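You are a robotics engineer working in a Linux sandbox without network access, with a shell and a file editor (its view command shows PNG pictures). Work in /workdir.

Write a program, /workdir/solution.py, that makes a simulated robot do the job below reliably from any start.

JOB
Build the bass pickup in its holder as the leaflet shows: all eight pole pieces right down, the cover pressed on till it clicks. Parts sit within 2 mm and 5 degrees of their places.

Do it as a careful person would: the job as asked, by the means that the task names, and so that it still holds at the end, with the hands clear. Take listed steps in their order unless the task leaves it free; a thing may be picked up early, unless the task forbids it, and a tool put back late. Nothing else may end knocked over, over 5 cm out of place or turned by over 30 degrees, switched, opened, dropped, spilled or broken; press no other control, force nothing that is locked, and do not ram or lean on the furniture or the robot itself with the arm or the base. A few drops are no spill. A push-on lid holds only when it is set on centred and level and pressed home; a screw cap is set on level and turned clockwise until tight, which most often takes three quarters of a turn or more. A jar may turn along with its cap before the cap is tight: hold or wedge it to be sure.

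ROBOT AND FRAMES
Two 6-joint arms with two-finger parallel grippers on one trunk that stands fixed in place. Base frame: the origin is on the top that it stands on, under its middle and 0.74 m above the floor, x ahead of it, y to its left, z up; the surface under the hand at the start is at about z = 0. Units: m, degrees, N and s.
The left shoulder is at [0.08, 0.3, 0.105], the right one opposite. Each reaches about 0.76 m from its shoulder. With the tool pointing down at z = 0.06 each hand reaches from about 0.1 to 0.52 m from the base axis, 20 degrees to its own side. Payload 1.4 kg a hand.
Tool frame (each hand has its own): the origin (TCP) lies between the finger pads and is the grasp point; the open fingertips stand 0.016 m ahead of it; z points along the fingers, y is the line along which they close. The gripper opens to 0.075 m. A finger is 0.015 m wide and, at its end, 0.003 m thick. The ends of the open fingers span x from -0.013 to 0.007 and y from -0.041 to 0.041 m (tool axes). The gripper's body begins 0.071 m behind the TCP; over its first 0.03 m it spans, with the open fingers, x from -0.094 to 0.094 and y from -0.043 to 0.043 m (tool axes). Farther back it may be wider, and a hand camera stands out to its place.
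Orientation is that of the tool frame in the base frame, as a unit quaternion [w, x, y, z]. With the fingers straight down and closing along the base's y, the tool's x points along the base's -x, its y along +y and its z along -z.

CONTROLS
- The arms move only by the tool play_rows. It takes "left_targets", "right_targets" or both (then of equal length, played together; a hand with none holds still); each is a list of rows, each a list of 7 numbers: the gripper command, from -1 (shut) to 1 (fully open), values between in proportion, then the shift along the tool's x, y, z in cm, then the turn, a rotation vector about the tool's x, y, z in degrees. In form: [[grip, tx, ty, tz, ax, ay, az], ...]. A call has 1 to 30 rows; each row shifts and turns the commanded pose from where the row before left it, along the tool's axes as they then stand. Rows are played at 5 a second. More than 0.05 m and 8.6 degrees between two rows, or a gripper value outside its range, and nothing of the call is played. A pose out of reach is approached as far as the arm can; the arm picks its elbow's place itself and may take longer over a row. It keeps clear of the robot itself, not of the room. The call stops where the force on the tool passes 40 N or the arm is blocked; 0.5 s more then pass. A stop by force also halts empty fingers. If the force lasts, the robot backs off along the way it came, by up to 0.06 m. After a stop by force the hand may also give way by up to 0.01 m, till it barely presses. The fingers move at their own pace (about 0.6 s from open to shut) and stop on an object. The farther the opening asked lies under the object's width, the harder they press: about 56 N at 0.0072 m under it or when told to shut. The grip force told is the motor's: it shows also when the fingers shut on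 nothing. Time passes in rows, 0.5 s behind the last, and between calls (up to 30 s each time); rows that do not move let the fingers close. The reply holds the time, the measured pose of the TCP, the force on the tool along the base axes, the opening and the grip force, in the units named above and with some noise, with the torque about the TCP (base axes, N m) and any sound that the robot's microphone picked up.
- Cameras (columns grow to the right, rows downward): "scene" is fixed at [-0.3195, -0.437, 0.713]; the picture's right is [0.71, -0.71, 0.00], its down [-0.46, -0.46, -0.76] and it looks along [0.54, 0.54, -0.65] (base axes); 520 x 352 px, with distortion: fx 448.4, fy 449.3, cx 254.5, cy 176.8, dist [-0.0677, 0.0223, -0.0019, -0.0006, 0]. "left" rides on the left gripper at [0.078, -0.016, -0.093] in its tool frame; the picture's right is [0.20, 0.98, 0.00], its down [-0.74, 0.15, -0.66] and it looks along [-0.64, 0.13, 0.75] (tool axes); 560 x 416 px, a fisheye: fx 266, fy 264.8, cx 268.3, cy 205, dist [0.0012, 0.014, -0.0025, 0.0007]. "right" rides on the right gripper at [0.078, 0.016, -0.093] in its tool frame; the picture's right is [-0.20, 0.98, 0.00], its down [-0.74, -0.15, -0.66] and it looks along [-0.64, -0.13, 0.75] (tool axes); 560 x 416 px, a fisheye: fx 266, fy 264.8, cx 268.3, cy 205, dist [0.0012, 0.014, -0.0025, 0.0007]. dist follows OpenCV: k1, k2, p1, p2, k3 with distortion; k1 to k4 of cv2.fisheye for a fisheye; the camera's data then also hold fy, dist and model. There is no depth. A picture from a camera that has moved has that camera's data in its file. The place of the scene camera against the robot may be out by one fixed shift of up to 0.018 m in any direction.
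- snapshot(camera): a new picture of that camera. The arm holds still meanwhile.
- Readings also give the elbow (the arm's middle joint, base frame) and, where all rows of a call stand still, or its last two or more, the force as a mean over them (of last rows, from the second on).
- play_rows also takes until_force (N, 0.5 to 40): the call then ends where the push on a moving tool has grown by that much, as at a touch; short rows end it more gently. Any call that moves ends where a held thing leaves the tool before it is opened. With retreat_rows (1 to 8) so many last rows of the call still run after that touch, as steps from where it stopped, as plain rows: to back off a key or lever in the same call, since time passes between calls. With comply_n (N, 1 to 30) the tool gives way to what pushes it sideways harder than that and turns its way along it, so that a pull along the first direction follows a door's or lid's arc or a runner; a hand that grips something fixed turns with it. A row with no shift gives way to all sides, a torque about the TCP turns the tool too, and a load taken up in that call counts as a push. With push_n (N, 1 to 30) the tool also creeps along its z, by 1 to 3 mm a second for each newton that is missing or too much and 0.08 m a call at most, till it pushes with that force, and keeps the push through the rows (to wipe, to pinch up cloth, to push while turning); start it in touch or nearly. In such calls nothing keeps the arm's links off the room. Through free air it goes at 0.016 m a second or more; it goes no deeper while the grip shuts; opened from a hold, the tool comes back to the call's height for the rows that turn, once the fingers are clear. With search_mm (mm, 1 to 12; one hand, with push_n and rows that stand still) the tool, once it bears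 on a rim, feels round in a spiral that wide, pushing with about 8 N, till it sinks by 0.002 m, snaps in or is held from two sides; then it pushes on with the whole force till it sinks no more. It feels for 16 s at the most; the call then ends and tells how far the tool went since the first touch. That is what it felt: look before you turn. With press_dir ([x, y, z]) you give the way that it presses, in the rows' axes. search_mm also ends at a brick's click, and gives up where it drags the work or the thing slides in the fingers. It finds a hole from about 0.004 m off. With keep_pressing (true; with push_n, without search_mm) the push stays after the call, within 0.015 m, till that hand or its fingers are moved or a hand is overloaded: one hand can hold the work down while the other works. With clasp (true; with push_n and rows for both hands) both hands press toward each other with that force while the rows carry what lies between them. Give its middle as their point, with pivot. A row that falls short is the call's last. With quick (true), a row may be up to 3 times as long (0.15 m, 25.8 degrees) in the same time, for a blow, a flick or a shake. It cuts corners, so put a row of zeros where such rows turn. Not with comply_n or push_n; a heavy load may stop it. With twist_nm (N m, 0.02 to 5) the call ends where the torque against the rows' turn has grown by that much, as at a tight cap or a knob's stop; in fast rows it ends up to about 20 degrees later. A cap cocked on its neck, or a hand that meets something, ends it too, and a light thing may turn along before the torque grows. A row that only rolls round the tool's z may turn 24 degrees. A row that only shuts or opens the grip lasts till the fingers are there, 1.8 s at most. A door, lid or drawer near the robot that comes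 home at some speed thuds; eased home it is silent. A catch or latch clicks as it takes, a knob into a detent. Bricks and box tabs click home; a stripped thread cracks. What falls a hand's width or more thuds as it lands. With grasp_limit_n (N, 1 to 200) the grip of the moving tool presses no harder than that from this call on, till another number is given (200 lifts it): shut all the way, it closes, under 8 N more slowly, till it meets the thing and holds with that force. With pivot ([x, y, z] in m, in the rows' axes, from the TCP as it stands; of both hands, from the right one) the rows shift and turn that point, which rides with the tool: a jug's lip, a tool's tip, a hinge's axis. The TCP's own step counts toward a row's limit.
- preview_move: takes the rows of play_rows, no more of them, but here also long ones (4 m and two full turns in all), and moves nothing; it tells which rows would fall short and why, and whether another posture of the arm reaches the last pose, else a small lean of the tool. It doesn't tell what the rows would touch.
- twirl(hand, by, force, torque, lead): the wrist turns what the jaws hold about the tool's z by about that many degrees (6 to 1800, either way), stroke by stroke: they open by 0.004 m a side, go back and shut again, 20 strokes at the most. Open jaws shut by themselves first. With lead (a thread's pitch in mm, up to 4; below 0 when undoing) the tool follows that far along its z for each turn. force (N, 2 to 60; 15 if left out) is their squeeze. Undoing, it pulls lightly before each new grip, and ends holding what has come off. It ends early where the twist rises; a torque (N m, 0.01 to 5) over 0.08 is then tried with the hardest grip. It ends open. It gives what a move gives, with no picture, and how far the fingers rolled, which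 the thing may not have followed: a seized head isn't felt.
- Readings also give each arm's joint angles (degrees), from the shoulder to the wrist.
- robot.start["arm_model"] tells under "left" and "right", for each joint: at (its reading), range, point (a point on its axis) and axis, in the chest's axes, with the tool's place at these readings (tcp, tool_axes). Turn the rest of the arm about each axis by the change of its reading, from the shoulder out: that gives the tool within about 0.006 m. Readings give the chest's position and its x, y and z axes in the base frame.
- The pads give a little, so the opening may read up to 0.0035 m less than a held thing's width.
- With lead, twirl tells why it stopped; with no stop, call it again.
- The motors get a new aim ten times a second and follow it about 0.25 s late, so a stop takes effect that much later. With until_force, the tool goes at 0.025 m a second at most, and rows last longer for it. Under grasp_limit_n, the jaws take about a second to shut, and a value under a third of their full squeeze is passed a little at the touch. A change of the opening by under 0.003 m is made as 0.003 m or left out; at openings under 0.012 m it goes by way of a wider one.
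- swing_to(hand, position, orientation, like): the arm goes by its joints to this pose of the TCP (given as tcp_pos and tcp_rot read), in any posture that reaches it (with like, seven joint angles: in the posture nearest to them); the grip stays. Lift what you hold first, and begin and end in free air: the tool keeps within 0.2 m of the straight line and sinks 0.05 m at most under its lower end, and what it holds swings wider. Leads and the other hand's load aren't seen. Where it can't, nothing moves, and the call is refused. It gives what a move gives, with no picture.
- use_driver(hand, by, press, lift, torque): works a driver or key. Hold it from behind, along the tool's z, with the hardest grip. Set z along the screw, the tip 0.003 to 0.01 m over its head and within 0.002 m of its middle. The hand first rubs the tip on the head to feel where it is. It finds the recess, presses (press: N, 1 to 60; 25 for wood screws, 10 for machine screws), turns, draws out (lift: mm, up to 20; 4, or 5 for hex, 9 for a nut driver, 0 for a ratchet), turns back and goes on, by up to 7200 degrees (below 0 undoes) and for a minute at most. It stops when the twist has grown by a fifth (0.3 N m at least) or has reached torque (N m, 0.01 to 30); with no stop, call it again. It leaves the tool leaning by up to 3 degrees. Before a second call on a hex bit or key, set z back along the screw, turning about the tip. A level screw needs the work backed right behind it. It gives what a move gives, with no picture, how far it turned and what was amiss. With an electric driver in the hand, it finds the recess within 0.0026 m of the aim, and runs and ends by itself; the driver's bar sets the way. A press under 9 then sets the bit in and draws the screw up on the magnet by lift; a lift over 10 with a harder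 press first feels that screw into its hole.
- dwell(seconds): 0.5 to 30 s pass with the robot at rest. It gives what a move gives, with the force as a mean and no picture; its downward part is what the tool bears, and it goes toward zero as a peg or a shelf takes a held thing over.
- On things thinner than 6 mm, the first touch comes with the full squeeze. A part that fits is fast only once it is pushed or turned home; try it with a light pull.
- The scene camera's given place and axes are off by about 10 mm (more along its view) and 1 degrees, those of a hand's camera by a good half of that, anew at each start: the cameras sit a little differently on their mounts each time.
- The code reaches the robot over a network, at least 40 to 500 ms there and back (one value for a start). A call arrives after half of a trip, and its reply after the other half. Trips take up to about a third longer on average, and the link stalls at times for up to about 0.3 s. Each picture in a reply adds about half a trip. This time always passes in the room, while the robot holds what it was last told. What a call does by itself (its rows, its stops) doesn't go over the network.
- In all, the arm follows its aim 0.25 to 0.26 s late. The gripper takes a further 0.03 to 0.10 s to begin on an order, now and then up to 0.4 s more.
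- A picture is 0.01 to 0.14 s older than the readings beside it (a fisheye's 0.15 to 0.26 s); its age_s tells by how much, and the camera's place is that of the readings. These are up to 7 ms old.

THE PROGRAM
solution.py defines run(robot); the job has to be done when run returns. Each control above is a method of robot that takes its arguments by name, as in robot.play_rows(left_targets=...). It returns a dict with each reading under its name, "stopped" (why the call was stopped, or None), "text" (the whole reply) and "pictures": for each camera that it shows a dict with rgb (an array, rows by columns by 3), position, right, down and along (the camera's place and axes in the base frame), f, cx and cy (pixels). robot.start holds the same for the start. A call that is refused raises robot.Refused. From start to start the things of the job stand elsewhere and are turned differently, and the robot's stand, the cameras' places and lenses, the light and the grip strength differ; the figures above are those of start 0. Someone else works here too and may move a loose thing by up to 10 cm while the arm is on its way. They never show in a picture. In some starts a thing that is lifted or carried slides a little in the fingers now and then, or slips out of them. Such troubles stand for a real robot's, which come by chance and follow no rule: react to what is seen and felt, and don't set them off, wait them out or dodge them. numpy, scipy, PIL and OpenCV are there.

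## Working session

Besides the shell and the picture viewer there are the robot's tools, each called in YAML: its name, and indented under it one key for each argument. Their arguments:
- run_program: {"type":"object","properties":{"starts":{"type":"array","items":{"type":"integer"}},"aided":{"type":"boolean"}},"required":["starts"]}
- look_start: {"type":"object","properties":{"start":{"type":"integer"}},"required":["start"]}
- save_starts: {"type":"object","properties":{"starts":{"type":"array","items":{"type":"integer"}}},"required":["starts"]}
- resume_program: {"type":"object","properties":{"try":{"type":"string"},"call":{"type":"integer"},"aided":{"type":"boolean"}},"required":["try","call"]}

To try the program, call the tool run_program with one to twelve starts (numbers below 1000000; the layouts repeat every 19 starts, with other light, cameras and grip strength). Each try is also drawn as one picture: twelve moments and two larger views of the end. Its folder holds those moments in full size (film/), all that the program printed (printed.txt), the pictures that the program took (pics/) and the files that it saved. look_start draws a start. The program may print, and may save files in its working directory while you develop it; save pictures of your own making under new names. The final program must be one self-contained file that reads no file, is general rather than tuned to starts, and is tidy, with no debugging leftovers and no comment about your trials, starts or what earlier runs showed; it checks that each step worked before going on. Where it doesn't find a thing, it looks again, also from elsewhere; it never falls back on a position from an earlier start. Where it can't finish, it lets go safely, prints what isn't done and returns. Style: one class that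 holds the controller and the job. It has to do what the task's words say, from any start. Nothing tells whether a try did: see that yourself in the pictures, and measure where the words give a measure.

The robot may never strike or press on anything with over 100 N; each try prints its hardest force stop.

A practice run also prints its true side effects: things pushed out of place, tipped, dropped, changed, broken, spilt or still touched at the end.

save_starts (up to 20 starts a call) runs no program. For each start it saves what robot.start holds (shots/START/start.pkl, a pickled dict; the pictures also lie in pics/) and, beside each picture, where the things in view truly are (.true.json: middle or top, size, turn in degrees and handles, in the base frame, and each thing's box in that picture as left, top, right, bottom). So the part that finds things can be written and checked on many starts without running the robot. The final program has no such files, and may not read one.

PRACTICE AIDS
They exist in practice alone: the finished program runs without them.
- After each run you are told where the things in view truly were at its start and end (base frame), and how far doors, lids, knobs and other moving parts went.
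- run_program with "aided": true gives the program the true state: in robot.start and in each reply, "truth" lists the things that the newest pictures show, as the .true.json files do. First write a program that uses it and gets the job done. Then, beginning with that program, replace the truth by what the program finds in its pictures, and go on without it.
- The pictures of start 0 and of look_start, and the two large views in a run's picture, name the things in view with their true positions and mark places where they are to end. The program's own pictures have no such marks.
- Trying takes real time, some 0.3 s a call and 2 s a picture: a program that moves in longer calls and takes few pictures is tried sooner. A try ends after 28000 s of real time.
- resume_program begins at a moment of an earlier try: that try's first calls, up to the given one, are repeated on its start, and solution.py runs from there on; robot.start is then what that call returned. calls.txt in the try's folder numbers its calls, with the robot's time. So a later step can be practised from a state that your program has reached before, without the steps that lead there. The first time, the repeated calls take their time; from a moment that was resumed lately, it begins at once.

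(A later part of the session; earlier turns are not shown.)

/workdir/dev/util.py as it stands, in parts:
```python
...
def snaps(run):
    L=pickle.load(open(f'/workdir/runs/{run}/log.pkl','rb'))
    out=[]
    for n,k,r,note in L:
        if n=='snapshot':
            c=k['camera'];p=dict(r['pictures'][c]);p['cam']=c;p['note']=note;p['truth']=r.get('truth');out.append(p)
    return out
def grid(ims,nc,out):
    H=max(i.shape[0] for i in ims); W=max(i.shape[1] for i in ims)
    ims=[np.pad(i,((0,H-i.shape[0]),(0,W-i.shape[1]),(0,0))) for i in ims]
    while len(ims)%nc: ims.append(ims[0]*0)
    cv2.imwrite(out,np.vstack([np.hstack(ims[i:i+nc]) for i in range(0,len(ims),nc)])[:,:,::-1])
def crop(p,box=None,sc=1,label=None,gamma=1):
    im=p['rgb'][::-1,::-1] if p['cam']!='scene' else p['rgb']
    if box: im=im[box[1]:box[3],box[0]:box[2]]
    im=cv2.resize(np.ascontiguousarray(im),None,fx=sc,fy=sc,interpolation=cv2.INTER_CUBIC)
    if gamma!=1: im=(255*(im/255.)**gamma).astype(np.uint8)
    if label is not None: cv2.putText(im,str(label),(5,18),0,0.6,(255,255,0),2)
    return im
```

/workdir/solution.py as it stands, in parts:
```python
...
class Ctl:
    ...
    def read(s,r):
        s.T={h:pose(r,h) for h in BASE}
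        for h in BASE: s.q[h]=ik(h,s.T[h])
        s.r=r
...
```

```bash
cd /workdir; ls; ls dev runs tmp; cat dev/base1.py; cat dev/ctl1.py
```

```text
dev
pics
runs
shots
solution.py
start0
tmp
dev:
base0.py
base1.py
ctl1.py
mont.py
util.py
vis0.py
vis1.py

runs:
002_start1
003_start1
004_start1
005_start1
006_start1

tmp:
a.png
b.png
ba.pkl
ba1.6.pkl
ba2.2.pkl
c.png
g1.py
g2.py
g3.py
g4.py
g5.py
h1.py
h2.py
init.pkl
k1.py
k2.py
k3.py
k4.py
k5.py
m0.png
m9.png
s0.png
v1.py
v2.py
v3.py
import numpy as np, pickle, time
from scipy.spatial.transform import Rotation as Rot
np.set_printoptions(precision=4,suppress=True,linewidth=170)
LOG=[]
def q2R(q): return Rot.from_quat([q[1],q[2],q[3],q[0]]).as_matrix()
def R2q(R):
    q=Rot.from_matrix(R).as_quat(); return [float(q[3]),float(q[0]),float(q[1]),float(q[2])]
DOWN=np.diag([-1.,1,-1])
def rx(a): c,s=np.cos(a),np.sin(a); return np.array([[1,0,0],[0,c,-s],[0,s,c]])
def ry(a): c,s=np.cos(a),np.sin(a); return np.array([[c,0,s],[0,1,0],[-s,0,c]])
def rz(a): c,s=np.cos(a),np.sin(a); return np.array([[c,-s,0],[s,c,0],[0,0,1]])
def mk(R,p):
    T=np.eye(4);T[:3,:3]=R;T[:3,3]=p;return T
def down(p,yaw=0,pitch=0):
    return mk(rz(np.radians(yaw))@ry(np.radians(pitch))@DOWN,p)
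BASE={'left':np.array([0.06,0.3,0.105]),'right':np.array([0.06,-0.3,0.105])}
def fk(h,a):
    R=rz(a[0]);p=BASE[h]+R@[0.02,0,0]
    R=R@ry(a[1]);p=p+R@[0,0,0.264]
    R=R@ry(a[2]);p=p+R@[0.245,0,0.06]
    R=R@ry(a[3]);p=p+R@[0,0,-0.074]
    R=R@rx(a[4])@rz(a[5])@DOWN
    return mk(R,p+R@[0.044,0,0.1663])
def ik(h,T):
    R=T[:3,:3];w=T[:3,3]-R@[0.044,0,0.1663]-BASE[h]
    a1=np.arctan2(w[1],w[0]);M=rz(-a1)@R@DOWN
    a5=-np.arcsin(M[1,2]);pit=np.arctan2(M[0,2],M[2,2]);a6=np.arctan2(M[1,0],M[1,1])
    r=np.hypot(w[0],w[1])-0.02+0.074*np.sin(pit);z=w[2]+0.074*np.cos(pit)
    L1,L2=0.264,np.hypot(0.245,0.06);c=(r*r+z*z-L1*L1-L2*L2)/(2*L1*L2)
    if abs(c)>1: return None
    e=np.arccos(c);a2=np.arctan2(r,z)-np.arctan2(L2*np.sin(e),L1+L2*np.cos(e));a3=e-np.arctan2(0.245,0.06)
    return np.array([a1,a2,a3,pit-a2-a3,a5,a6])
def ja(h,q):
    s=1 if h=='right' else -1
    return np.radians([s*q[0],q[1],q[3]-90,q[4]-90,-s*(q[5]-90),-s*q[6]])
def pose(r,h): return mk(q2R(r[h+'_tcp_rot']),r[h+'_tcp_pos'])
def row(T0,T1,g):
    D=np.linalg.inv(T0)@T1
    return [float(g)]+[float(x) for x in D[:3,3]*100]+[float(x) for x in Rot.from_matrix(D[:3,:3]).as_rotvec(degrees=True)]
def call(robot,name,note=None,**k):
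    try:
        r=getattr(robot,name)(**k)
    except robot.Refused as e:
        print('REFUSED',name,e); return None
    LOG.append((name,k,r,note))
    return r
def save():
    pickle.dump(LOG,open('log.pkl','wb'))
def jac(h,a):
    T=fk(h,a);J=np.zeros((6,6))
    for i in range(6):
        b=a.copy();b[i]+=1e-6;T1=fk(h,b)
        J[:3,i]=(T1[:3,3]-T[:3,3])/1e-6
        W=T1[:3,:3]@T[:3,:3].T;J[3:,i]=np.array([W[2,1],W[0,2],W[1,0]])/1e-6
    return J
LO=np.radians([-148,-88,-88,-178,-88,-118]);HI=np.radians([148,118,85,-2,88,118])
def margin(h,T):
    a=ik(h,T)
    if a is None: return -99
    return np.degrees(min((a-LO).min(),(HI-a).min()))
def joints(r,h):
    a=ja(h,r[h+'_joint angles']);J=jac(h,a)[:3];d=np.array(r[h+'_tcp_pos'])-fk(h,a)[:3,3]
    S=np.radians(0.035)**2
    return a+S*J.T@np.linalg.solve(S*J@J.T+np.eye(3)*0.0001**2,d)
class Ctl:
    def __init__(s,robot):
        s.robot=robot;s.q={};s.c={};s.g={'left':1,'right':1}
        s.d=np.radians([0.45,1.4,0.95,1.25,0.88,0.8])
        s.read(robot.start)
    def read(s,r):
        s.T={h:pose(r,h) for h in BASE}
        for h in BASE: s.q[h]=ik(h,s.T[h])
        s.r=r
    def swing(s,h,T):
        r=call(s.robot,'swing_to',note=T,hand=h,position=[float(x) for x in T[:3,3]],orientation=R2q(T[:3,:3]))
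        if r is None: return False
        s.c[h]=ik(h,T);s.read(r);return True
    def play(s,h,cs,hold=0,**k):
        rows=[];c=s.c[h]
        for c1 in cs:
            a=row(fk(h,c),fk(h,c1),s.g[h])
            n=int(max(np.linalg.norm(a[1:4])/3.5,np.linalg.norm(a[4:])/6.5,np.degrees(abs(c1-c)).max()/7))+1
            for i in range(n):
                rows.append(row(fk(h,c+(c1-c)*i/n),fk(h,c+(c1-c)*(i+1)/n),s.g[h]))
            c=c1
        rows+=[[s.g[h],0,0,0,0,0,0]]*hold
        for i in range(0,len(rows),30):
            r=call(s.robot,'play_rows',note=(h,c.copy()),**{h+'_targets':rows[i:i+30]},**k)
            if r['stopped']: print('STOP',r['stopped'])
            for l in r['text'].split('\n'):
                if not l.startswith(('left_','right_','time_s','chest','left joints allow','right joints allow')): print('   >>',l)
        s.c[h]=c;s.read(r)
        if np.degrees(abs(s.q[h]-c)).max()>3.5:
            print('   resync',np.degrees(s.q[h]-c));s.swing(h,s.T[h])
        return r
    def line(s,h,T1,step=0.02,hold=1):
        T0=s.T[h];w=Rot.from_matrix(T1[:3,:3]@T0[:3,:3].T).as_rotvec()
        n=int(max(np.linalg.norm(T1[:3,3]-T0[:3,3])/step,np.linalg.norm(w)/np.radians(6)))+1
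        q=s.q[h].copy();e=s.c[h]-q;cs=[]
        for i in range(1,n+1):
            u=i/n;q1=ik(h,mk(Rot.from_rotvec(w*u).as_matrix()@T0[:3,:3],T0[:3,3]+u*(T1[:3,3]-T0[:3,3])))
            if q1 is None: print('no ik');return
            e=np.where(abs(q1-q)>np.radians(0.05),s.d*np.sign(q1-q),e);q=q1;cs.append(q+e)
        return s.play(h,cs,hold)
    def snap(s,h,note=None):
        return call(s.robot,'snapshot',note=(note,s.T.get(h),s.c.get(h),s.r.get(h+'_gripper_width')),camera=h)
    def grip(s,h,g):
        s.g[h]=g;return s.play(h,[],3)
```

```bash
cd /workdir; cat dev/util.py dev/vis0.py dev/vis1.py
```

```text
exec(open('/workdir/dev/base1.py').read())
import cv2
def snaps(run):
    L=pickle.load(open(f'/workdir/runs/{run}/log.pkl','rb'))
    out=[]
    for n,k,r,note in L:
        if n=='snapshot':
            c=k['camera'];p=dict(r['pictures'][c]);p['cam']=c;p['note']=note;p['truth']=r.get('truth');out.append(p)
    return out
def grid(ims,nc,out):
    H=max(i.shape[0] for i in ims); W=max(i.shape[1] for i in ims)
    ims=[np.pad(i,((0,H-i.shape[0]),(0,W-i.shape[1]),(0,0))) for i in ims]
    while len(ims)%nc: ims.append(ims[0]*0)
    cv2.imwrite(out,np.vstack([np.hstack(ims[i:i+nc]) for i in range(0,len(ims),nc)])[:,:,::-1])
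def crop(p,box=None,sc=1,label=None,gamma=1):
    im=p['rgb'][::-1,::-1] if p['cam']!='scene' else p['rgb']
    if box: im=im[box[1]:box[3],box[0]:box[2]]
    im=cv2.resize(np.ascontiguousarray(im),None,fx=sc,fy=sc,interpolation=cv2.INTER_CUBIC)
    if gamma!=1: im=(255*(im/255.)**gamma).astype(np.uint8)
    if label is not None: cv2.putText(im,str(label),(5,18),0,0.6,(255,255,0),2)
    return im
exec(open('/workdir/dev/util.py').read())
from scipy.optimize import least_squares
from scipy.ndimage import gaussian_filter1d
def campose(p):
    U,_,V=np.linalg.svd(np.array([p['right'],p['down'],p['along']]).T); return mk(U@V,p['position'])
def project(p,X):
    r=np.hypot(X[...,0],X[...,1])+1e-12;k=p['dist']
    if p['model']=='fisheye':
        t=np.arctan2(r,X[...,2]);t2=t*t;s=t*(1+t2*(k[0]+t2*(k[1]+t2*(k[2]+t2*k[3]))))/r
        return np.stack([p['f']*s*X[...,0]+p['cx'],p['fy']*s*X[...,1]+p['cy']],-1)
    x=X[...,0]/X[...,2];y=X[...,1]/X[...,2];r2=x*x+y*y;s=1+r2*(k[0]+r2*(k[1]+r2*k[4]))
    return np.stack([p['f']*(x*s+2*k[2]*x*y+k[3]*(r2+2*x*x))+p['cx'],p['fy']*(y*s+k[2]*(r2+2*y*y)+2*k[3]*x*y)+p['cy']],-1)
def rays(p,uv):
    uv=np.asarray(uv,float);x=(uv[...,0]-p['cx'])/p['f'];y=(uv[...,1]-p['cy'])/p['fy'];d=np.hypot(x,y)+1e-12;t=d.copy();k=p['dist']
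    for _ in range(8):
        t2=t*t;t=d/(1+t2*(k[0]+t2*(k[1]+t2*(k[2]+t2*k[3]))))
    return np.stack([np.sin(t)*x/d,np.sin(t)*y/d,np.cos(t)],-1)
def tf(T,P): return P@T[:3,:3].T+T[:3,3]
def inv(T): return mk(T[:3,:3].T,-T[:3,:3].T@T[:3,3])
def twist(v): return mk(Rot.from_rotvec(v[3:]).as_matrix(),v[:3])
def untwist(T): return np.r_[T[:3,3],Rot.from_matrix(T[:3,:3]).as_rotvec()]
def topview(p,Tc,c,half,z,res=0.0005,yaw=0):
    n=int(2*half/res);g=(np.arange(n)-n/2+.5)*res
    X=np.stack([-g[:,None]+0*g[None],-g[None]+0*g[:,None],np.zeros((n,n))],-1)@rz(yaw).T+[c[0],c[1],z]
    uv=project(p,tf(inv(Tc),X)).astype(np.float32)
    return cv2.remap(p['rgb'],uv[...,0],uv[...,1],cv2.INTER_CUBIC)
exec(open('/workdir/dev/vis0.py').read())
WARM=np.array([1,0,-1.]);LUM=np.array([.4,.45,.15]);
class E:
    def __init__(s): s.P=[];s.N=[];s.side=[];s.w=[];s.tag=[];s.boxes=[]
    def add(s,P,N,side,w,tag):
        n=len(P);s.P.append(P);s.N.append(N);s.side.append(np.full(n,side));s.w.append(np.tile(w,(n,1)));s.tag+= [tag]*n
    def seg(s,a,b,z,n,side,w,tag,inset=0.0015,mirror=True):
        a=np.array(a,float);b=np.array(b,float);d=(b-a)/np.linalg.norm(b-a)
        P=np.linspace(a+d*inset,b-d*inset,n);N=np.tile([d[1],-d[0]],(n,1))
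        for m in ([(1,1),(-1,1),(1,-1),(-1,-1)] if mirror else [(1,1)]):
            s.add(np.c_[P*m,np.full(n,z)],np.c_[N*m,np.zeros(n)],side,w,tag)
    def arc(s,c,r,z,a0,a1,n,side,w,tag,mirror=False):
        a=np.radians(a0+(a1-a0)*(np.arange(n)+.5)/n);N=np.c_[np.cos(a),np.sin(a)];P=np.array(c)+r*N
        for m in ([(1,1),(-1,1),(1,-1),(-1,-1)] if mirror else [(1,1)]):
            s.add(np.c_[P*m,np.full(n,z)],np.c_[N*m,np.zeros(n)],side,w,tag)
    def rrect(s,a,b,r,z,n,side,w,tag):
        if n[0]: s.seg((a-r,b),(0,b),z,n[0],side,w,tag)
        if n[1]: s.seg((a,0),(a,b-r),z,n[1],side,w,tag,inset=min(0.0015,abs(b-r)/4))
        if n[2]: s.arc((a-r,b-r),r,z,0,90,n[2],side,w,tag,True)
    def done(s):
        s.P=np.vstack(s.P);s.N=np.vstack(s.N);s.side=np.concatenate(s.side);s.w=np.vstack(s.w);s.tag=np.array(s.tag);return s
def holder(g):
    g={k:v/1000 for k,v in g.items()};e=E();H=g['H']
    e.rrect(g['a'],g['b'],0,H,(20,12,0),-1,WARM,'top')
    e.rrect(g['a'],g['b'],0,0,(20,12,0),1,WARM,'bot')
    for z,zr,side,ins,t in ((H,H,1,0,'nb'),(g['zf'],g['zr'],-1,g['ins'],'nt')):
        e.seg((g['nx'],g['ny']),(0,g['ny']),z,8,side,-WARM,t+'1')
        e.seg((g['nx'],g['ay']-0.003),(g['nx'],g['ny']),z,3,side,-WARM,t+'2')
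        e.seg((g['ax'],g['ay']-ins),(g['nx'],g['ay']-ins),zr,8,side,-WARM,t+'3')
        e.seg((g['ax']-ins,0),(g['ax']-ins,g['ay']),zr,10,side,-WARM,t+'4')
    e.arc((g['sx'],g['sy']),g['sr'],g['sz'],0,360,10,0,-WARM,'screw',True)
    e.boxes=[([-g['ax'],-g['ny'],H],[g['ax'],g['ny'],g['zf']]),([g['nx'],-g['ay'],H],[g['ax'],g['ay'],g['zr']-0.001]),([-g['ax'],-g['ay'],H],[-g['nx'],g['ay'],g['zr']-0.001])]
    return e.done()
def coil(g):
    g={k:v/1000 for k,v in g.items()};e=E();H=g['H']
    e.rrect(g['a'],g['b'],g['r'],H,(10,0,5),-1,LUM*[1.3,1,0],'top')
    e.rrect(g['a'],g['b'],g['r'],g['zt'],(10,0,5),1,LUM*[1.3,1,0],'topn')
    e.rrect(g['a'],g['b'],g['r'],0,(10,0,5),1,WARM,'bot')
    for k in (-1.5,-.5,.5,1.5): e.arc((k*g['pitch'],0),g['hr'],H,0,360,16,0,-LUM,'hole')
    for k in (-1,1): e.arc((k*g['px'],0),g['pr'],H,0,360,8,0,-LUM,'pin')
    return e.done()
def plate(g):
    g={k:v/1000 for k,v in g.items()};e=E()
    e.rrect(g['a'],g['b'],g['r'],g['t'],(14,8,3),-1,np.array([.5,.5,-1]),'top')
    e.rrect(g['a'],g['b'],g['r'],0,(14,8,3),1,np.array([.5,.5,-1]),'bot')
    return e.done()
def cover(g):
    g={k:v/1000 for k,v in g.items()};e=E();B=np.array([0,.3,.7])
    e.rrect(g['a']-g['ins'],g['b']-g['ins'],g['r']-g['ins'],g['H'],(14,8,3),-1,-B,'top')
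    e.rrect(g['a'],g['b'],g['r'],0,(14,8,3),1,-B,'bot')
    for k in (.5,1.5): e.arc((k*g['pitch'],g['hy']),g['hr'],g['hz'],0,360,14,0,-np.array([1,0,-.3])*2,'hole',True)
    return e.done()
def block(g):
    g={k:v/1000 for k,v in g.items()};e=E()
    e.rrect(g['a'],g['b'],0,g['H'],(20,12,0),-1,WARM,'top')
    e.rrect(g['a'],g['b'],0,0,(20,12,0),1,WARM,'bot')
    for k in (.5,1.5): e.arc((k*g['pitch'],g['hy']),g['hr'],g['H'],0,360,12,0,-np.array([1,0,-.5]),'hole',True)
    return e.done()
def blocked(P,C,boxes,eps=0.0004):
    out=np.zeros(len(P),bool);D=C-P
    for lo,hi in boxes:
        t0=(np.array(lo)+eps-P)/D;t1=(np.array(hi)-eps-P)/D
        out|=np.maximum(np.minimum(t0,t1).max(1),0)<np.minimum(np.maximum(t0,t1).min(1),1)
    return out
def measure(p,e,T,reach,mask=None,thr=3):
    C=inv(T)[:3,3];face=((C-e.P)*e.N).sum(1)
    ok=((e.side==0)|(np.sign(face)==e.side))&~blocked(e.P,C,e.boxes)
    X=tf(T,e.P);uv=project(p,X)
    t=project(p,tf(T,e.P+1e-4*np.cross([0,0,1],e.N)))-uv;o=project(p,tf(T,e.P+1e-4*e.N))-uv
    t/=np.linalg.norm(t,axis=1)[:,None];n=np.c_[t[:,1],-t[:,0]];n*=np.sign((n*o).sum(1))[:,None]
    ok&=(uv[:,0]>4)&(uv[:,0]<555)&(uv[:,1]>4)&(uv[:,1]<411)&(np.hypot(uv[:,0]-p['cx'],uv[:,1]-p['cy'])<285)
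    if mask is not None: ok&=mask[np.clip(uv[:,1],0,415).astype(int),np.clip(uv[:,0],0,559).astype(int)]==0
    idx=np.flatnonzero(ok)
    if not len(idx): return idx,None,None
    s=np.arange(-reach-3,reach+3.01,0.5)
    G=(uv[idx,None]+s[None,:,None]*n[idx,None]).astype(np.float32)
    if 'f32' not in p: p['f32']=p['rgb'].astype(np.float32)
    pr=sum(cv2.remap(p['f32'],G[...,0]+np.float32(k*t[idx,0:1]),G[...,1]+np.float32(k*t[idx,1:2]),cv2.INTER_CUBIC) for k in (-.8,0,.8))/3
    g=-gaussian_filter1d((pr*e.w[idx,None]).sum(2),1.6,axis=1,order=1)*2
    sc=g*np.exp(-0.5*(s/(reach*1.2))**2);sc[:,:6]=-1;sc[:,-6:]=-1
    pk=np.zeros_like(g,bool);pk[:,1:-1]=(g[:,1:-1]>=g[:,:-2])&(g[:,1:-1]>g[:,2:]);sc[~pk]=-1
    k=sc.argmax(1).clip(1,len(s)-2);r=np.arange(len(idx));a,b,c=g[r,k-1],g[r,k],g[r,k+1]
    good=(sc[r,k]>0)&(b>thr);d=s[k]+0.5*0.5*(a-c)/np.minimum(a-2*b+c,-1e-9)
    idx=idx[good];return idx,uv[idx]+d[good,None]*n[idx],n[idx]
def fit(p,e,T,reaches,mask=None,prior=None):
    for reach in reaches:
        idx,m,n=measure(p,e,T,reach,mask)
        if len(idx)<12: return T,0,9
        T0=T;sig=max(reach/4,0.4)
        def res(v):
            r=((project(p,tf(T0@twist(v),e.P[idx]))-m)*n).sum(1)/sig
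            if prior is not None: r=np.r_[r,untwist(inv(prior)@T0@twist(v))/[.01,.01,.005,.03,.03,.05]]
            return r
        o=least_squares(res,np.zeros(6),loss='cauchy',x_scale=[1e-3]*3+[1e-2]*3);T=T0@twist(o.x)
    r=o.fun[:len(idx)]*sig;return T,int((abs(r)<1).sum()),1.48*np.median(abs(r))
def draw(p,items,sc=3,box=None,gamma=1):
    im=crop(p,None,sc,None,gamma)
    for e,T,meas in items:
        C=inv(T)[:3,3];face=((C-e.P)*e.N).sum(1);ok=((e.side==0)|(np.sign(face)==e.side))&~blocked(e.P,C,e.boxes)
        for u in project(p,tf(T,e.P[ok])): cv2.circle(im,(int((559.5-u[0])*sc),int((415.5-u[1])*sc)),1,(255,0,0),-1)
        if meas is not None:
            for u in meas: cv2.circle(im,(int((559.5-u[0])*sc),int((415.5-u[1])*sc)),1,(0,255,0),-1)
    return im if box is None else im[int(box[1]*sc):int(box[3]*sc),int(box[0]*sc):int(box[2]*sc)]
G=dict(holder=dict(a=82,b=48,H=12,ax=53,ay=31,nx=27,ny=21,zf=20,zr=24,ins=.3,sx=71,sy=38,sr=4,sz=12.5),
 coil=dict(a=45,b=11,r=10,H=14,zt=13,pitch=19,hr=5,px=40,pr=1.7),
 plate=dict(a=49,b=27,r=5,t=3),cover=dict(a=48.5,b=26.5,r=5,H=18,ins=.3,pitch=19,hy=11.5,hr=5,hz=18),
 block=dict(a=72.5,b=40,H=11,pitch=36,hy=22,hr=5.3))
SH=dict(holder=holder,coil=coil,plate=plate,cover=cover,block=block)
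G=dict(holder=dict(a=84.3,b=49.5,H=12,ax=53.55,ay=30.9,nx=27.9,ny=21,zf=21.9,zr=25.35,ins=0,sx=72.7,sy=37.9,sr=4.15,sz=12.3),
 coil=dict(a=44.85,b=11.05,r=9.15,H=14,zt=13.5,pitch=19,hr=4.92,px=40.45,pr=1.7),
 plate=dict(a=48.85,b=26.55,r=4.9,t=2.6),cover=dict(a=48.6,b=26.65,r=5.3,H=18,ins=.4,pitch=19,hy=12,hr=5.37,hz=18.1),
 block=dict(a=72.5,b=39.8,H=11,pitch=36,hy=22,hr=5.4))
def lin(S):
    for p in S: p['f32']=(200*(p['rgb']/200.)**2.2/2.2*1.5).astype(np.float32)
    return S
XN={}
for h,s in (('left',1),('right',-1)):
    al=np.array([-0.6434,0.1337*s,0.7538]);al/=np.linalg.norm(al);ri=np.cross(al,[0,0,-1.]);ri/=np.linalg.norm(ri)
    if ri[1]<0: ri=-ri
    XN[h]=mk(np.array([ri,np.cross(al,ri),al]).T,[0.0778,-0.016*s,-0.0933])
```

View /workdir/start0/pics/000_scene.png

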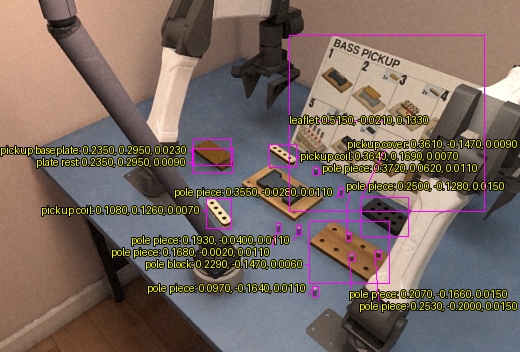

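```bash
cd /workdir; cat tmp/h2.py; cat shots/1/pics/*scene*.true.json | head -c 3500; ls shots/1/pics; ls runs/006_start1 runs/006_start1/pics | head -80
```

```text
exec(open('dev/vis1.py').read())
S=lin(snaps('006_start1'));I=pickle.load(open('tmp/init.pkl','rb'));_,O,C=pickle.load(open('tmp/ba.pkl','rb'))
Z=dict(coilA=('coil',0),coilB=('coil',0),plate=('plate',.018),holder=('holder',0),block=('block',0),cover=('cover',0))
Es={k:SH[k](G[k]) for k in SH}
views=[i for i in C if S[i]['cam']=='left'];h='left'
def OT(k,o): return mk(rz(o[2]),[o[0],o[1],Z[k][1]])
M=[]
for i in views:
    for o,(k,z) in Z.items():
        T=C[i]@OT(o,O[o])
        if np.linalg.norm(T[:3,3])>0.27 or (o=='cover' and i>34): continue
        idx,m,n=measure(S[i],Es[k],T,2,I[i][2])
        if len(idx)>40: M.append((i,o,idx,m,n))
ol=list(Z)
Q={i:ik(h,campose(S[i])@inv(XN[h])) for i in views}
SG={i:np.clip((S[i]['note'][2]-Q[i])/np.radians([0.3,.8,.6,.8,.6,.5]),-1,1) for i in views}
def grav(a):
    T=fk(h,a);J=jac(h,a);com=T[:3,:3]@[-0.044,0,-0.13]
    t=J[2]*1.0+np.cross(com,[0,0,1.])@J[3:]
    t[1]+=-1.5*0.13*np.sin(a[1])*1;return t*10
TG={i:grav(Q[i]) for i in views}
def solve(use,verbose=False):
    names=[('off',6,2),('X',6,1),('back',6,.3),('grav',6,.3),('base',6,1),('scale',6,1),('len',4,3)]
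    n0=3*len(ol);sl={};b=n0
    for k,n,s in names: sl[k]=slice(b,b+n);b+=n
    def cam(x,i):
        g=lambda k:x[sl[k]]*(k in use)
        a=Q[i]+np.radians(g('off')-g('back')*SG[i]+g('grav')*TG[i]+g('scale')*(Q[i]-[0,0.3,0,-.3,0,0]))
        l=g('len')*1e-3
        T=fk(h,a);T[:3,3]+=rz(a[0])@(ry(a[1])@[0,0,l[0]]+ry(a[1]+a[2])@[l[1],0,0]+ry(a[1]+a[2]+a[3])@[l[2],l[3],0])
        return twist(g('base')*np.array([1e-3]*3+[.01]*3))@T@twist(g('X')*np.array([3e-3]*3+[.01]*3))@XN[h]
    def res(x):
        oo={o:O[o]+x[3*j:3*j+3]*[1e-3,1e-3,1e-2] for j,o in enumerate(ol)}
        cc={i:inv(cam(x,i)) for i in views}
        r=[((project(S[i],tf(cc[i]@OT(o,oo[o]),Es[Z[o][0]].P[idx]))-m)*n).sum(1) for i,o,idx,m,n in M]
        return np.r_[np.concatenate(r),x[:n0]/2,np.concatenate([x[sl[k]]/s for k,n,s in names])]
    o=least_squares(res,np.zeros(b),loss='soft_l1',max_nfev=30);x=o.x
    N=sum(len(m[2]) for m in M);print(use,'rms px',np.sqrt(np.mean(o.fun[:N]**2)).round(2))
    for k in use: print('    ',k,x[sl[k]].round(2))
    if verbose:
        print(x[:n0].round(1))
        for i in views:
            D=cam(x,i);E_=inv(C[i]);a=D@inv(XN[h]);b_=E_@inv(XN[h])
            print(i,(1000*(a[:3,3]-b_[:3,3])).round(1),Rot.from_matrix(a[:3,:3]@b_[:3,:3].T).as_rotvec(degrees=True).round(2))
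solve(['off','X']);solve(['off','X','back']);solve(['off','X','back','grav']);solve(['off','X','back','grav','base']);solve(['off','X','back','grav','scale']);solve(['off','X','back','grav','len']);solve(['off','X','back','grav','base','scale','len'])
{"time_s": 0.0, "things": [{"name": "pickup baseplate", "centre": [0.191, 0.207, 0.023], "size": [0.098, 0.054, 0.01], "yaw": -102.0, "tilt": 0, "foot_top_z": [0.018, 0.028], "box": [147, 178, 191, 207]}, {"name": "pickup coil", "centre": [0.397, 0.042, 0.007], "size": [0.09, 0.022, 0.014], "yaw": -100.0, "tilt": 0, "foot_top_z": [0.0, 0.014], "box": [222, 108, 258, 124]}, {"name": "pickup coil", "centre": [0.392, 0.258, 0.007], "size": [0.09, 0.022, 0.014], "yaw": -175.0, "tilt": 0, "foot_top_z": [0.0, 0.014], "box": [151, 98, 161, 132]}, {"name": "pole piece", "centre": [0.245, -0.145, 0.015], "size": [0.01, 0.01, 0.021], "yaw": -79.0, "tilt": 0, "foot_top_z": [0.004, 0.025]}, {"name": "pole piece", "centre": [0.387, -0.259, 0.011], "size": [0.01, 0.01, 0.021], "yaw": 53.0, "tilt": 0, "foot_top_z": [0.0, 0.021], "box": [355, 121, 361, 127]}, {"name": "pole piece", "centre": [0.274, -0.065, 0.015], "size": [0.01, 0.01, 0.021], "yaw": -79.0, "tilt": 0, "foot_top_z": [0.004, 0.025]}, {"name": "pole piece", "centre": [0.281, -0.101, 0.015], "size": [0.01, 0.01, 0.021], "yaw": -79.0, "tilt": 0, "foot_top_z": [0.004, 0.025]}, {"name": "pole piece", "centre": [0.288, -0.136, 0.015], "size": [0.01, 0.01, 0.021], "yaw": -79.0, "tilt": 0, "foot_top_z": [0.004, 0.025]}, {"name": "pole piece", "centre": [0.275, -0.252, 0.011], "size": [0.01, 0.01, 0.021], "yaw": -150.0, "tilt": 0, "foot_top_z": [0.0, 0.021], "box": [353, 163, 359, 169]}, {"name": "pickup cover", "centre": [0.415, -0.157, 0.009], "size": [0.097, 0.053, 0.018], "yaw":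 -92.0, "tilt": 0, "foot_top_z": [0.0, 0.018], "box": [298, 99, 338, 123]}, {"name": "leaflet", "centre": [0.605, 0.152, 0.133], "size": [0.42, 0.193, 0.265], "yaw": -92.0, "tilt": 0, "foot_top_z": [0.0, 0.265], "box": [112, -9, 287, 81]}, {"name": "pole block", "centre": [0.263, -0.123, 0.006], "size": [0.145, 0.08, 0.011], "yaw": -79.0, "tilt": 0, "foot_top_z": [0.0, 0.011], "box": [272, 149, 335, 190]}, {"name": "plate rest", "centre": [0.191, 0.207, 0.009], "size": [0.12, 0.04, 0.018], "yaw": -102.0, "tilt": 0, "foot_top_z": [0.0, 0.018], "box": [144, 179, 196, 207]}]}000_left.json
000_left.png
000_left.true.json
000_right.json
000_right.png
000_right.true.json
000_scene.json
000_scene.png
000_scene.true.json
runs/006_start1:
calls.txt
film
film.png
log.pkl
pics
printed.txt
solution.py

runs/006_start1/pics:
000_left.json
000_left.png
000_right.json
000_right.png
000_scene.json
000_scene.png
003_left.json
003_left.png
005_left.json
005_left.png
009_left.json
009_left.png
012_left.json
012_left.png
014_left.json
014_left.png
017_left.json
017_left.png
022_left.json
022_left.png
024_left.json
024_left.png
027_left.json
027_left.png
032_left.json
032_left.png
034_left.json
034_left.png
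040_left.json
040_left.png
042_left.json
042_left.png
045_left.json
045_left.png
047_left.json
047_left.png
050_left.json
050_left.png
052_left.json
052_left.png
059_left.json
059_left.png
062_left.json
062_left.png
064_left.json
064_left.png
067_left.json
067_left.png
069_left.json
069_left.png
072_left.json
072_left.png
074_left.json
074_left.png
077_left.json
077_left.png
080_left.json
080_left.png
082_left.json
082_left.png
085_left.json
085_left.png
087_left.json
087_left.png
090_left.json
090_left.png
095_left.json
095_left.png
097_left.json
097_left.png
```

```bash
cd /workdir; cat > tmp/a1.py <<'E'
exec(open('dev/vis1.py').read())
S=snaps('006_start1')
print(len(S))
grid([crop(S[i],label=i) for i in (0,3,6,10,14,18,24,28,32)],3,'tmp/a.png')
E
python3 tmp/a1.py; cat runs/006_start1/solution.py | tail -60
```

```text
62
                if not l.startswith(('left_','right_','time_s','chest','left joints allow','right joints allow')): print('   >>',l)
        s.c[h]=c;s.read(r)
        if np.degrees(abs(s.q[h]-c)).max()>3.5:
            print('   resync',np.degrees(s.q[h]-c));s.swing(h,s.T[h])
        return r
    def line(s,h,T1,step=0.02,hold=1):
        T0=s.T[h];w=Rot.from_matrix(T1[:3,:3]@T0[:3,:3].T).as_rotvec()
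        n=int(max(np.linalg.norm(T1[:3,3]-T0[:3,3])/step,np.linalg.norm(w)/np.radians(6)))+1
        q=s.q[h].copy();e=s.c[h]-q;cs=[]
        for i in range(1,n+1):
            u=i/n;q1=ik(h,mk(Rot.from_rotvec(w*u).as_matrix()@T0[:3,:3],T0[:3,3]+u*(T1[:3,3]-T0[:3,3])))
            if q1 is None: print('no ik');return
            e=np.where(abs(q1-q)>np.radians(0.05),s.d*np.sign(q1-q),e);q=q1;cs.append(q+e)
        return s.play(h,cs,hold)
    def snap(s,h,note=None):
        return call(s.robot,'snapshot',note=(note,s.T.get(h),s.c.get(h),s.r.get(h+'_gripper_width')),camera=h)
    def grip(s,h,g):
        s.g[h]=g;return s.play(h,[],3)
def run1(robot):
    C=Ctl(robot);h='left'
    C.swing(h,down([0.36,0.28,0.11]))
    C.swing('right',down([0.30,-0.36,0.11]))
    def view(name,p,yaw,pit,z,back=0.0):
        T=down([p[0],p[1],z],yaw,pit)
        T[:2,3]+=back*np.array([np.cos(np.radians(yaw)),np.sin(np.radians(yaw))])
        if margin(h,T)<2: print('skip',name,yaw,pit,z,margin(h,T));return
        U=C.T[h].copy()
        if U[2,3]<0.07 and np.linalg.norm(U[:2,3]-T[:2,3])>0.03:
            U[2,3]=0.075
            if margin(h,U)>1: C.line(h,U)
            U=T.copy();U[2,3]=max(z,0.075)
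            if margin(h,U)>1: C.line(h,U)
        C.line(h,T,hold=2)
        print(name,yaw,pit,z,(1000*(C.T[h][:3,3]-T[:3,3])).round(1),np.degrees(C.q[h]-ik(h,T)).round(2))
        C.snap(h,name)
    C.snap(h,'open');C.grip(h,0);C.snap(h,'half');C.grip(h,-1)
    coil=[0.392,0.258];plate=[0.191,0.207];hold=[0.315,0.07];coil2=[0.397,0.042]
    for yaw,pit,z,b in [(0,0,0.045,0.03),(-45,0,0.045,0.03),(-90,0,0.045,0.02),(-90,-30,0.04,0.03),(45,0,0.045,0.02),(90,0,0.045,0.02),(90,-35,0.04,0.03)]: view('coil',coil,yaw,pit,z,b)
    for yaw,pit,z,b in [(0,0,0.06,0.03),(40,0,0.06,0.03),(-45,0,0.06,0.03),(-100,0,0.06,0.03),(-130,0,0.06,0.03),(-100,-30,0.055,0.05),(-100,-40,0.05,0.05),(-70,-35,0.055,0.06),(-12,-30,0.055,0.06),(-60,0,0.08,0.08)]: view('plate',plate,yaw,pit,z,b)
    for yaw,pit,z,b in [(-90,0,0.10,0.0),(-90,0,0.06,0.02),(-90,-30,0.055,0.03),(-135,0,0.07,0.02),(-45,0,0.06,0.02),(-45,-30,0.06,0.03),(0,0,0.06,0.03),(0,0,0.11,0.0),(0,-35,0.055,0.04),(45,0,0.07,0.02),(0,12,0.05,0.0)]: view('holder',hold,yaw,pit,z,b)
    for yaw,pit,z,b in [(-60,-25,0.06,0.0),(-30,-25,0.06,0.0),(-60,-40,0.06,0.02)]: view('block',[0.263,-0.11],yaw,pit,z,b)
    for yaw,pit,z,b in [(-60,-35,0.06,-0.03),(-40,-45,0.06,-0.03)]: view('cover',[0.40,-0.14],yaw,pit,z,b)
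    for yaw,pit,z,b in [(-60,0,0.04,0.02),(-30,-35,0.04,0.02)]: view('pole',[0.22,0.082],yaw,pit,z,b)
    view('x',[0.28,0.12],-90,-35,0.12,0)
    C.grip(h,1)
    for yaw,pit,g in [(0,0,1),(0,0,-0.7),(90,0,-0.7),(90,0,1),(45,0,1),(120,0,1)]:
        C.line('right',down([0.25,-0.02,0.10],yaw,pit));C.grip('right',g)
        C.snap(h,('grip',C.T['right'].copy(),g));C.snap('right','rgrip')
    call(robot,'snapshot',camera='scene')
    h='right'
    C.line('left',down([0.36,0.28,0.11]))
    C.grip(h,-1)
    for yaw,pit,z,b in [(90,0,0.05,0.02),(45,0,0.05,0.02),(0,0,0.05,0.02),(0,-35,0.045,0.03),(-45,0,0.05,0.02),(90,-30,0.045,0.03)]: view('cover',[0.415,-0.157],yaw,pit,z,b)
    for yaw,pit,z,b in [(90,0,0.07,0.02),(45,0,0.07,0.02),(0,0,0.07,0.02),(0,-35,0.06,0.03)]: view('block',[0.263,-0.123],yaw,pit,z,b)
    for yaw,pit,z,b in [(90,0,0.07,0.02),(45,0,0.07,0.02),(0,0,0.07,0.02),(120,0,0.07,0.02),(90,-25,0.06,0.02)]: view('holder',hold,yaw,pit,z,b)
    save()

def run(robot):
    try: run1(robot)
    finally: save()
```

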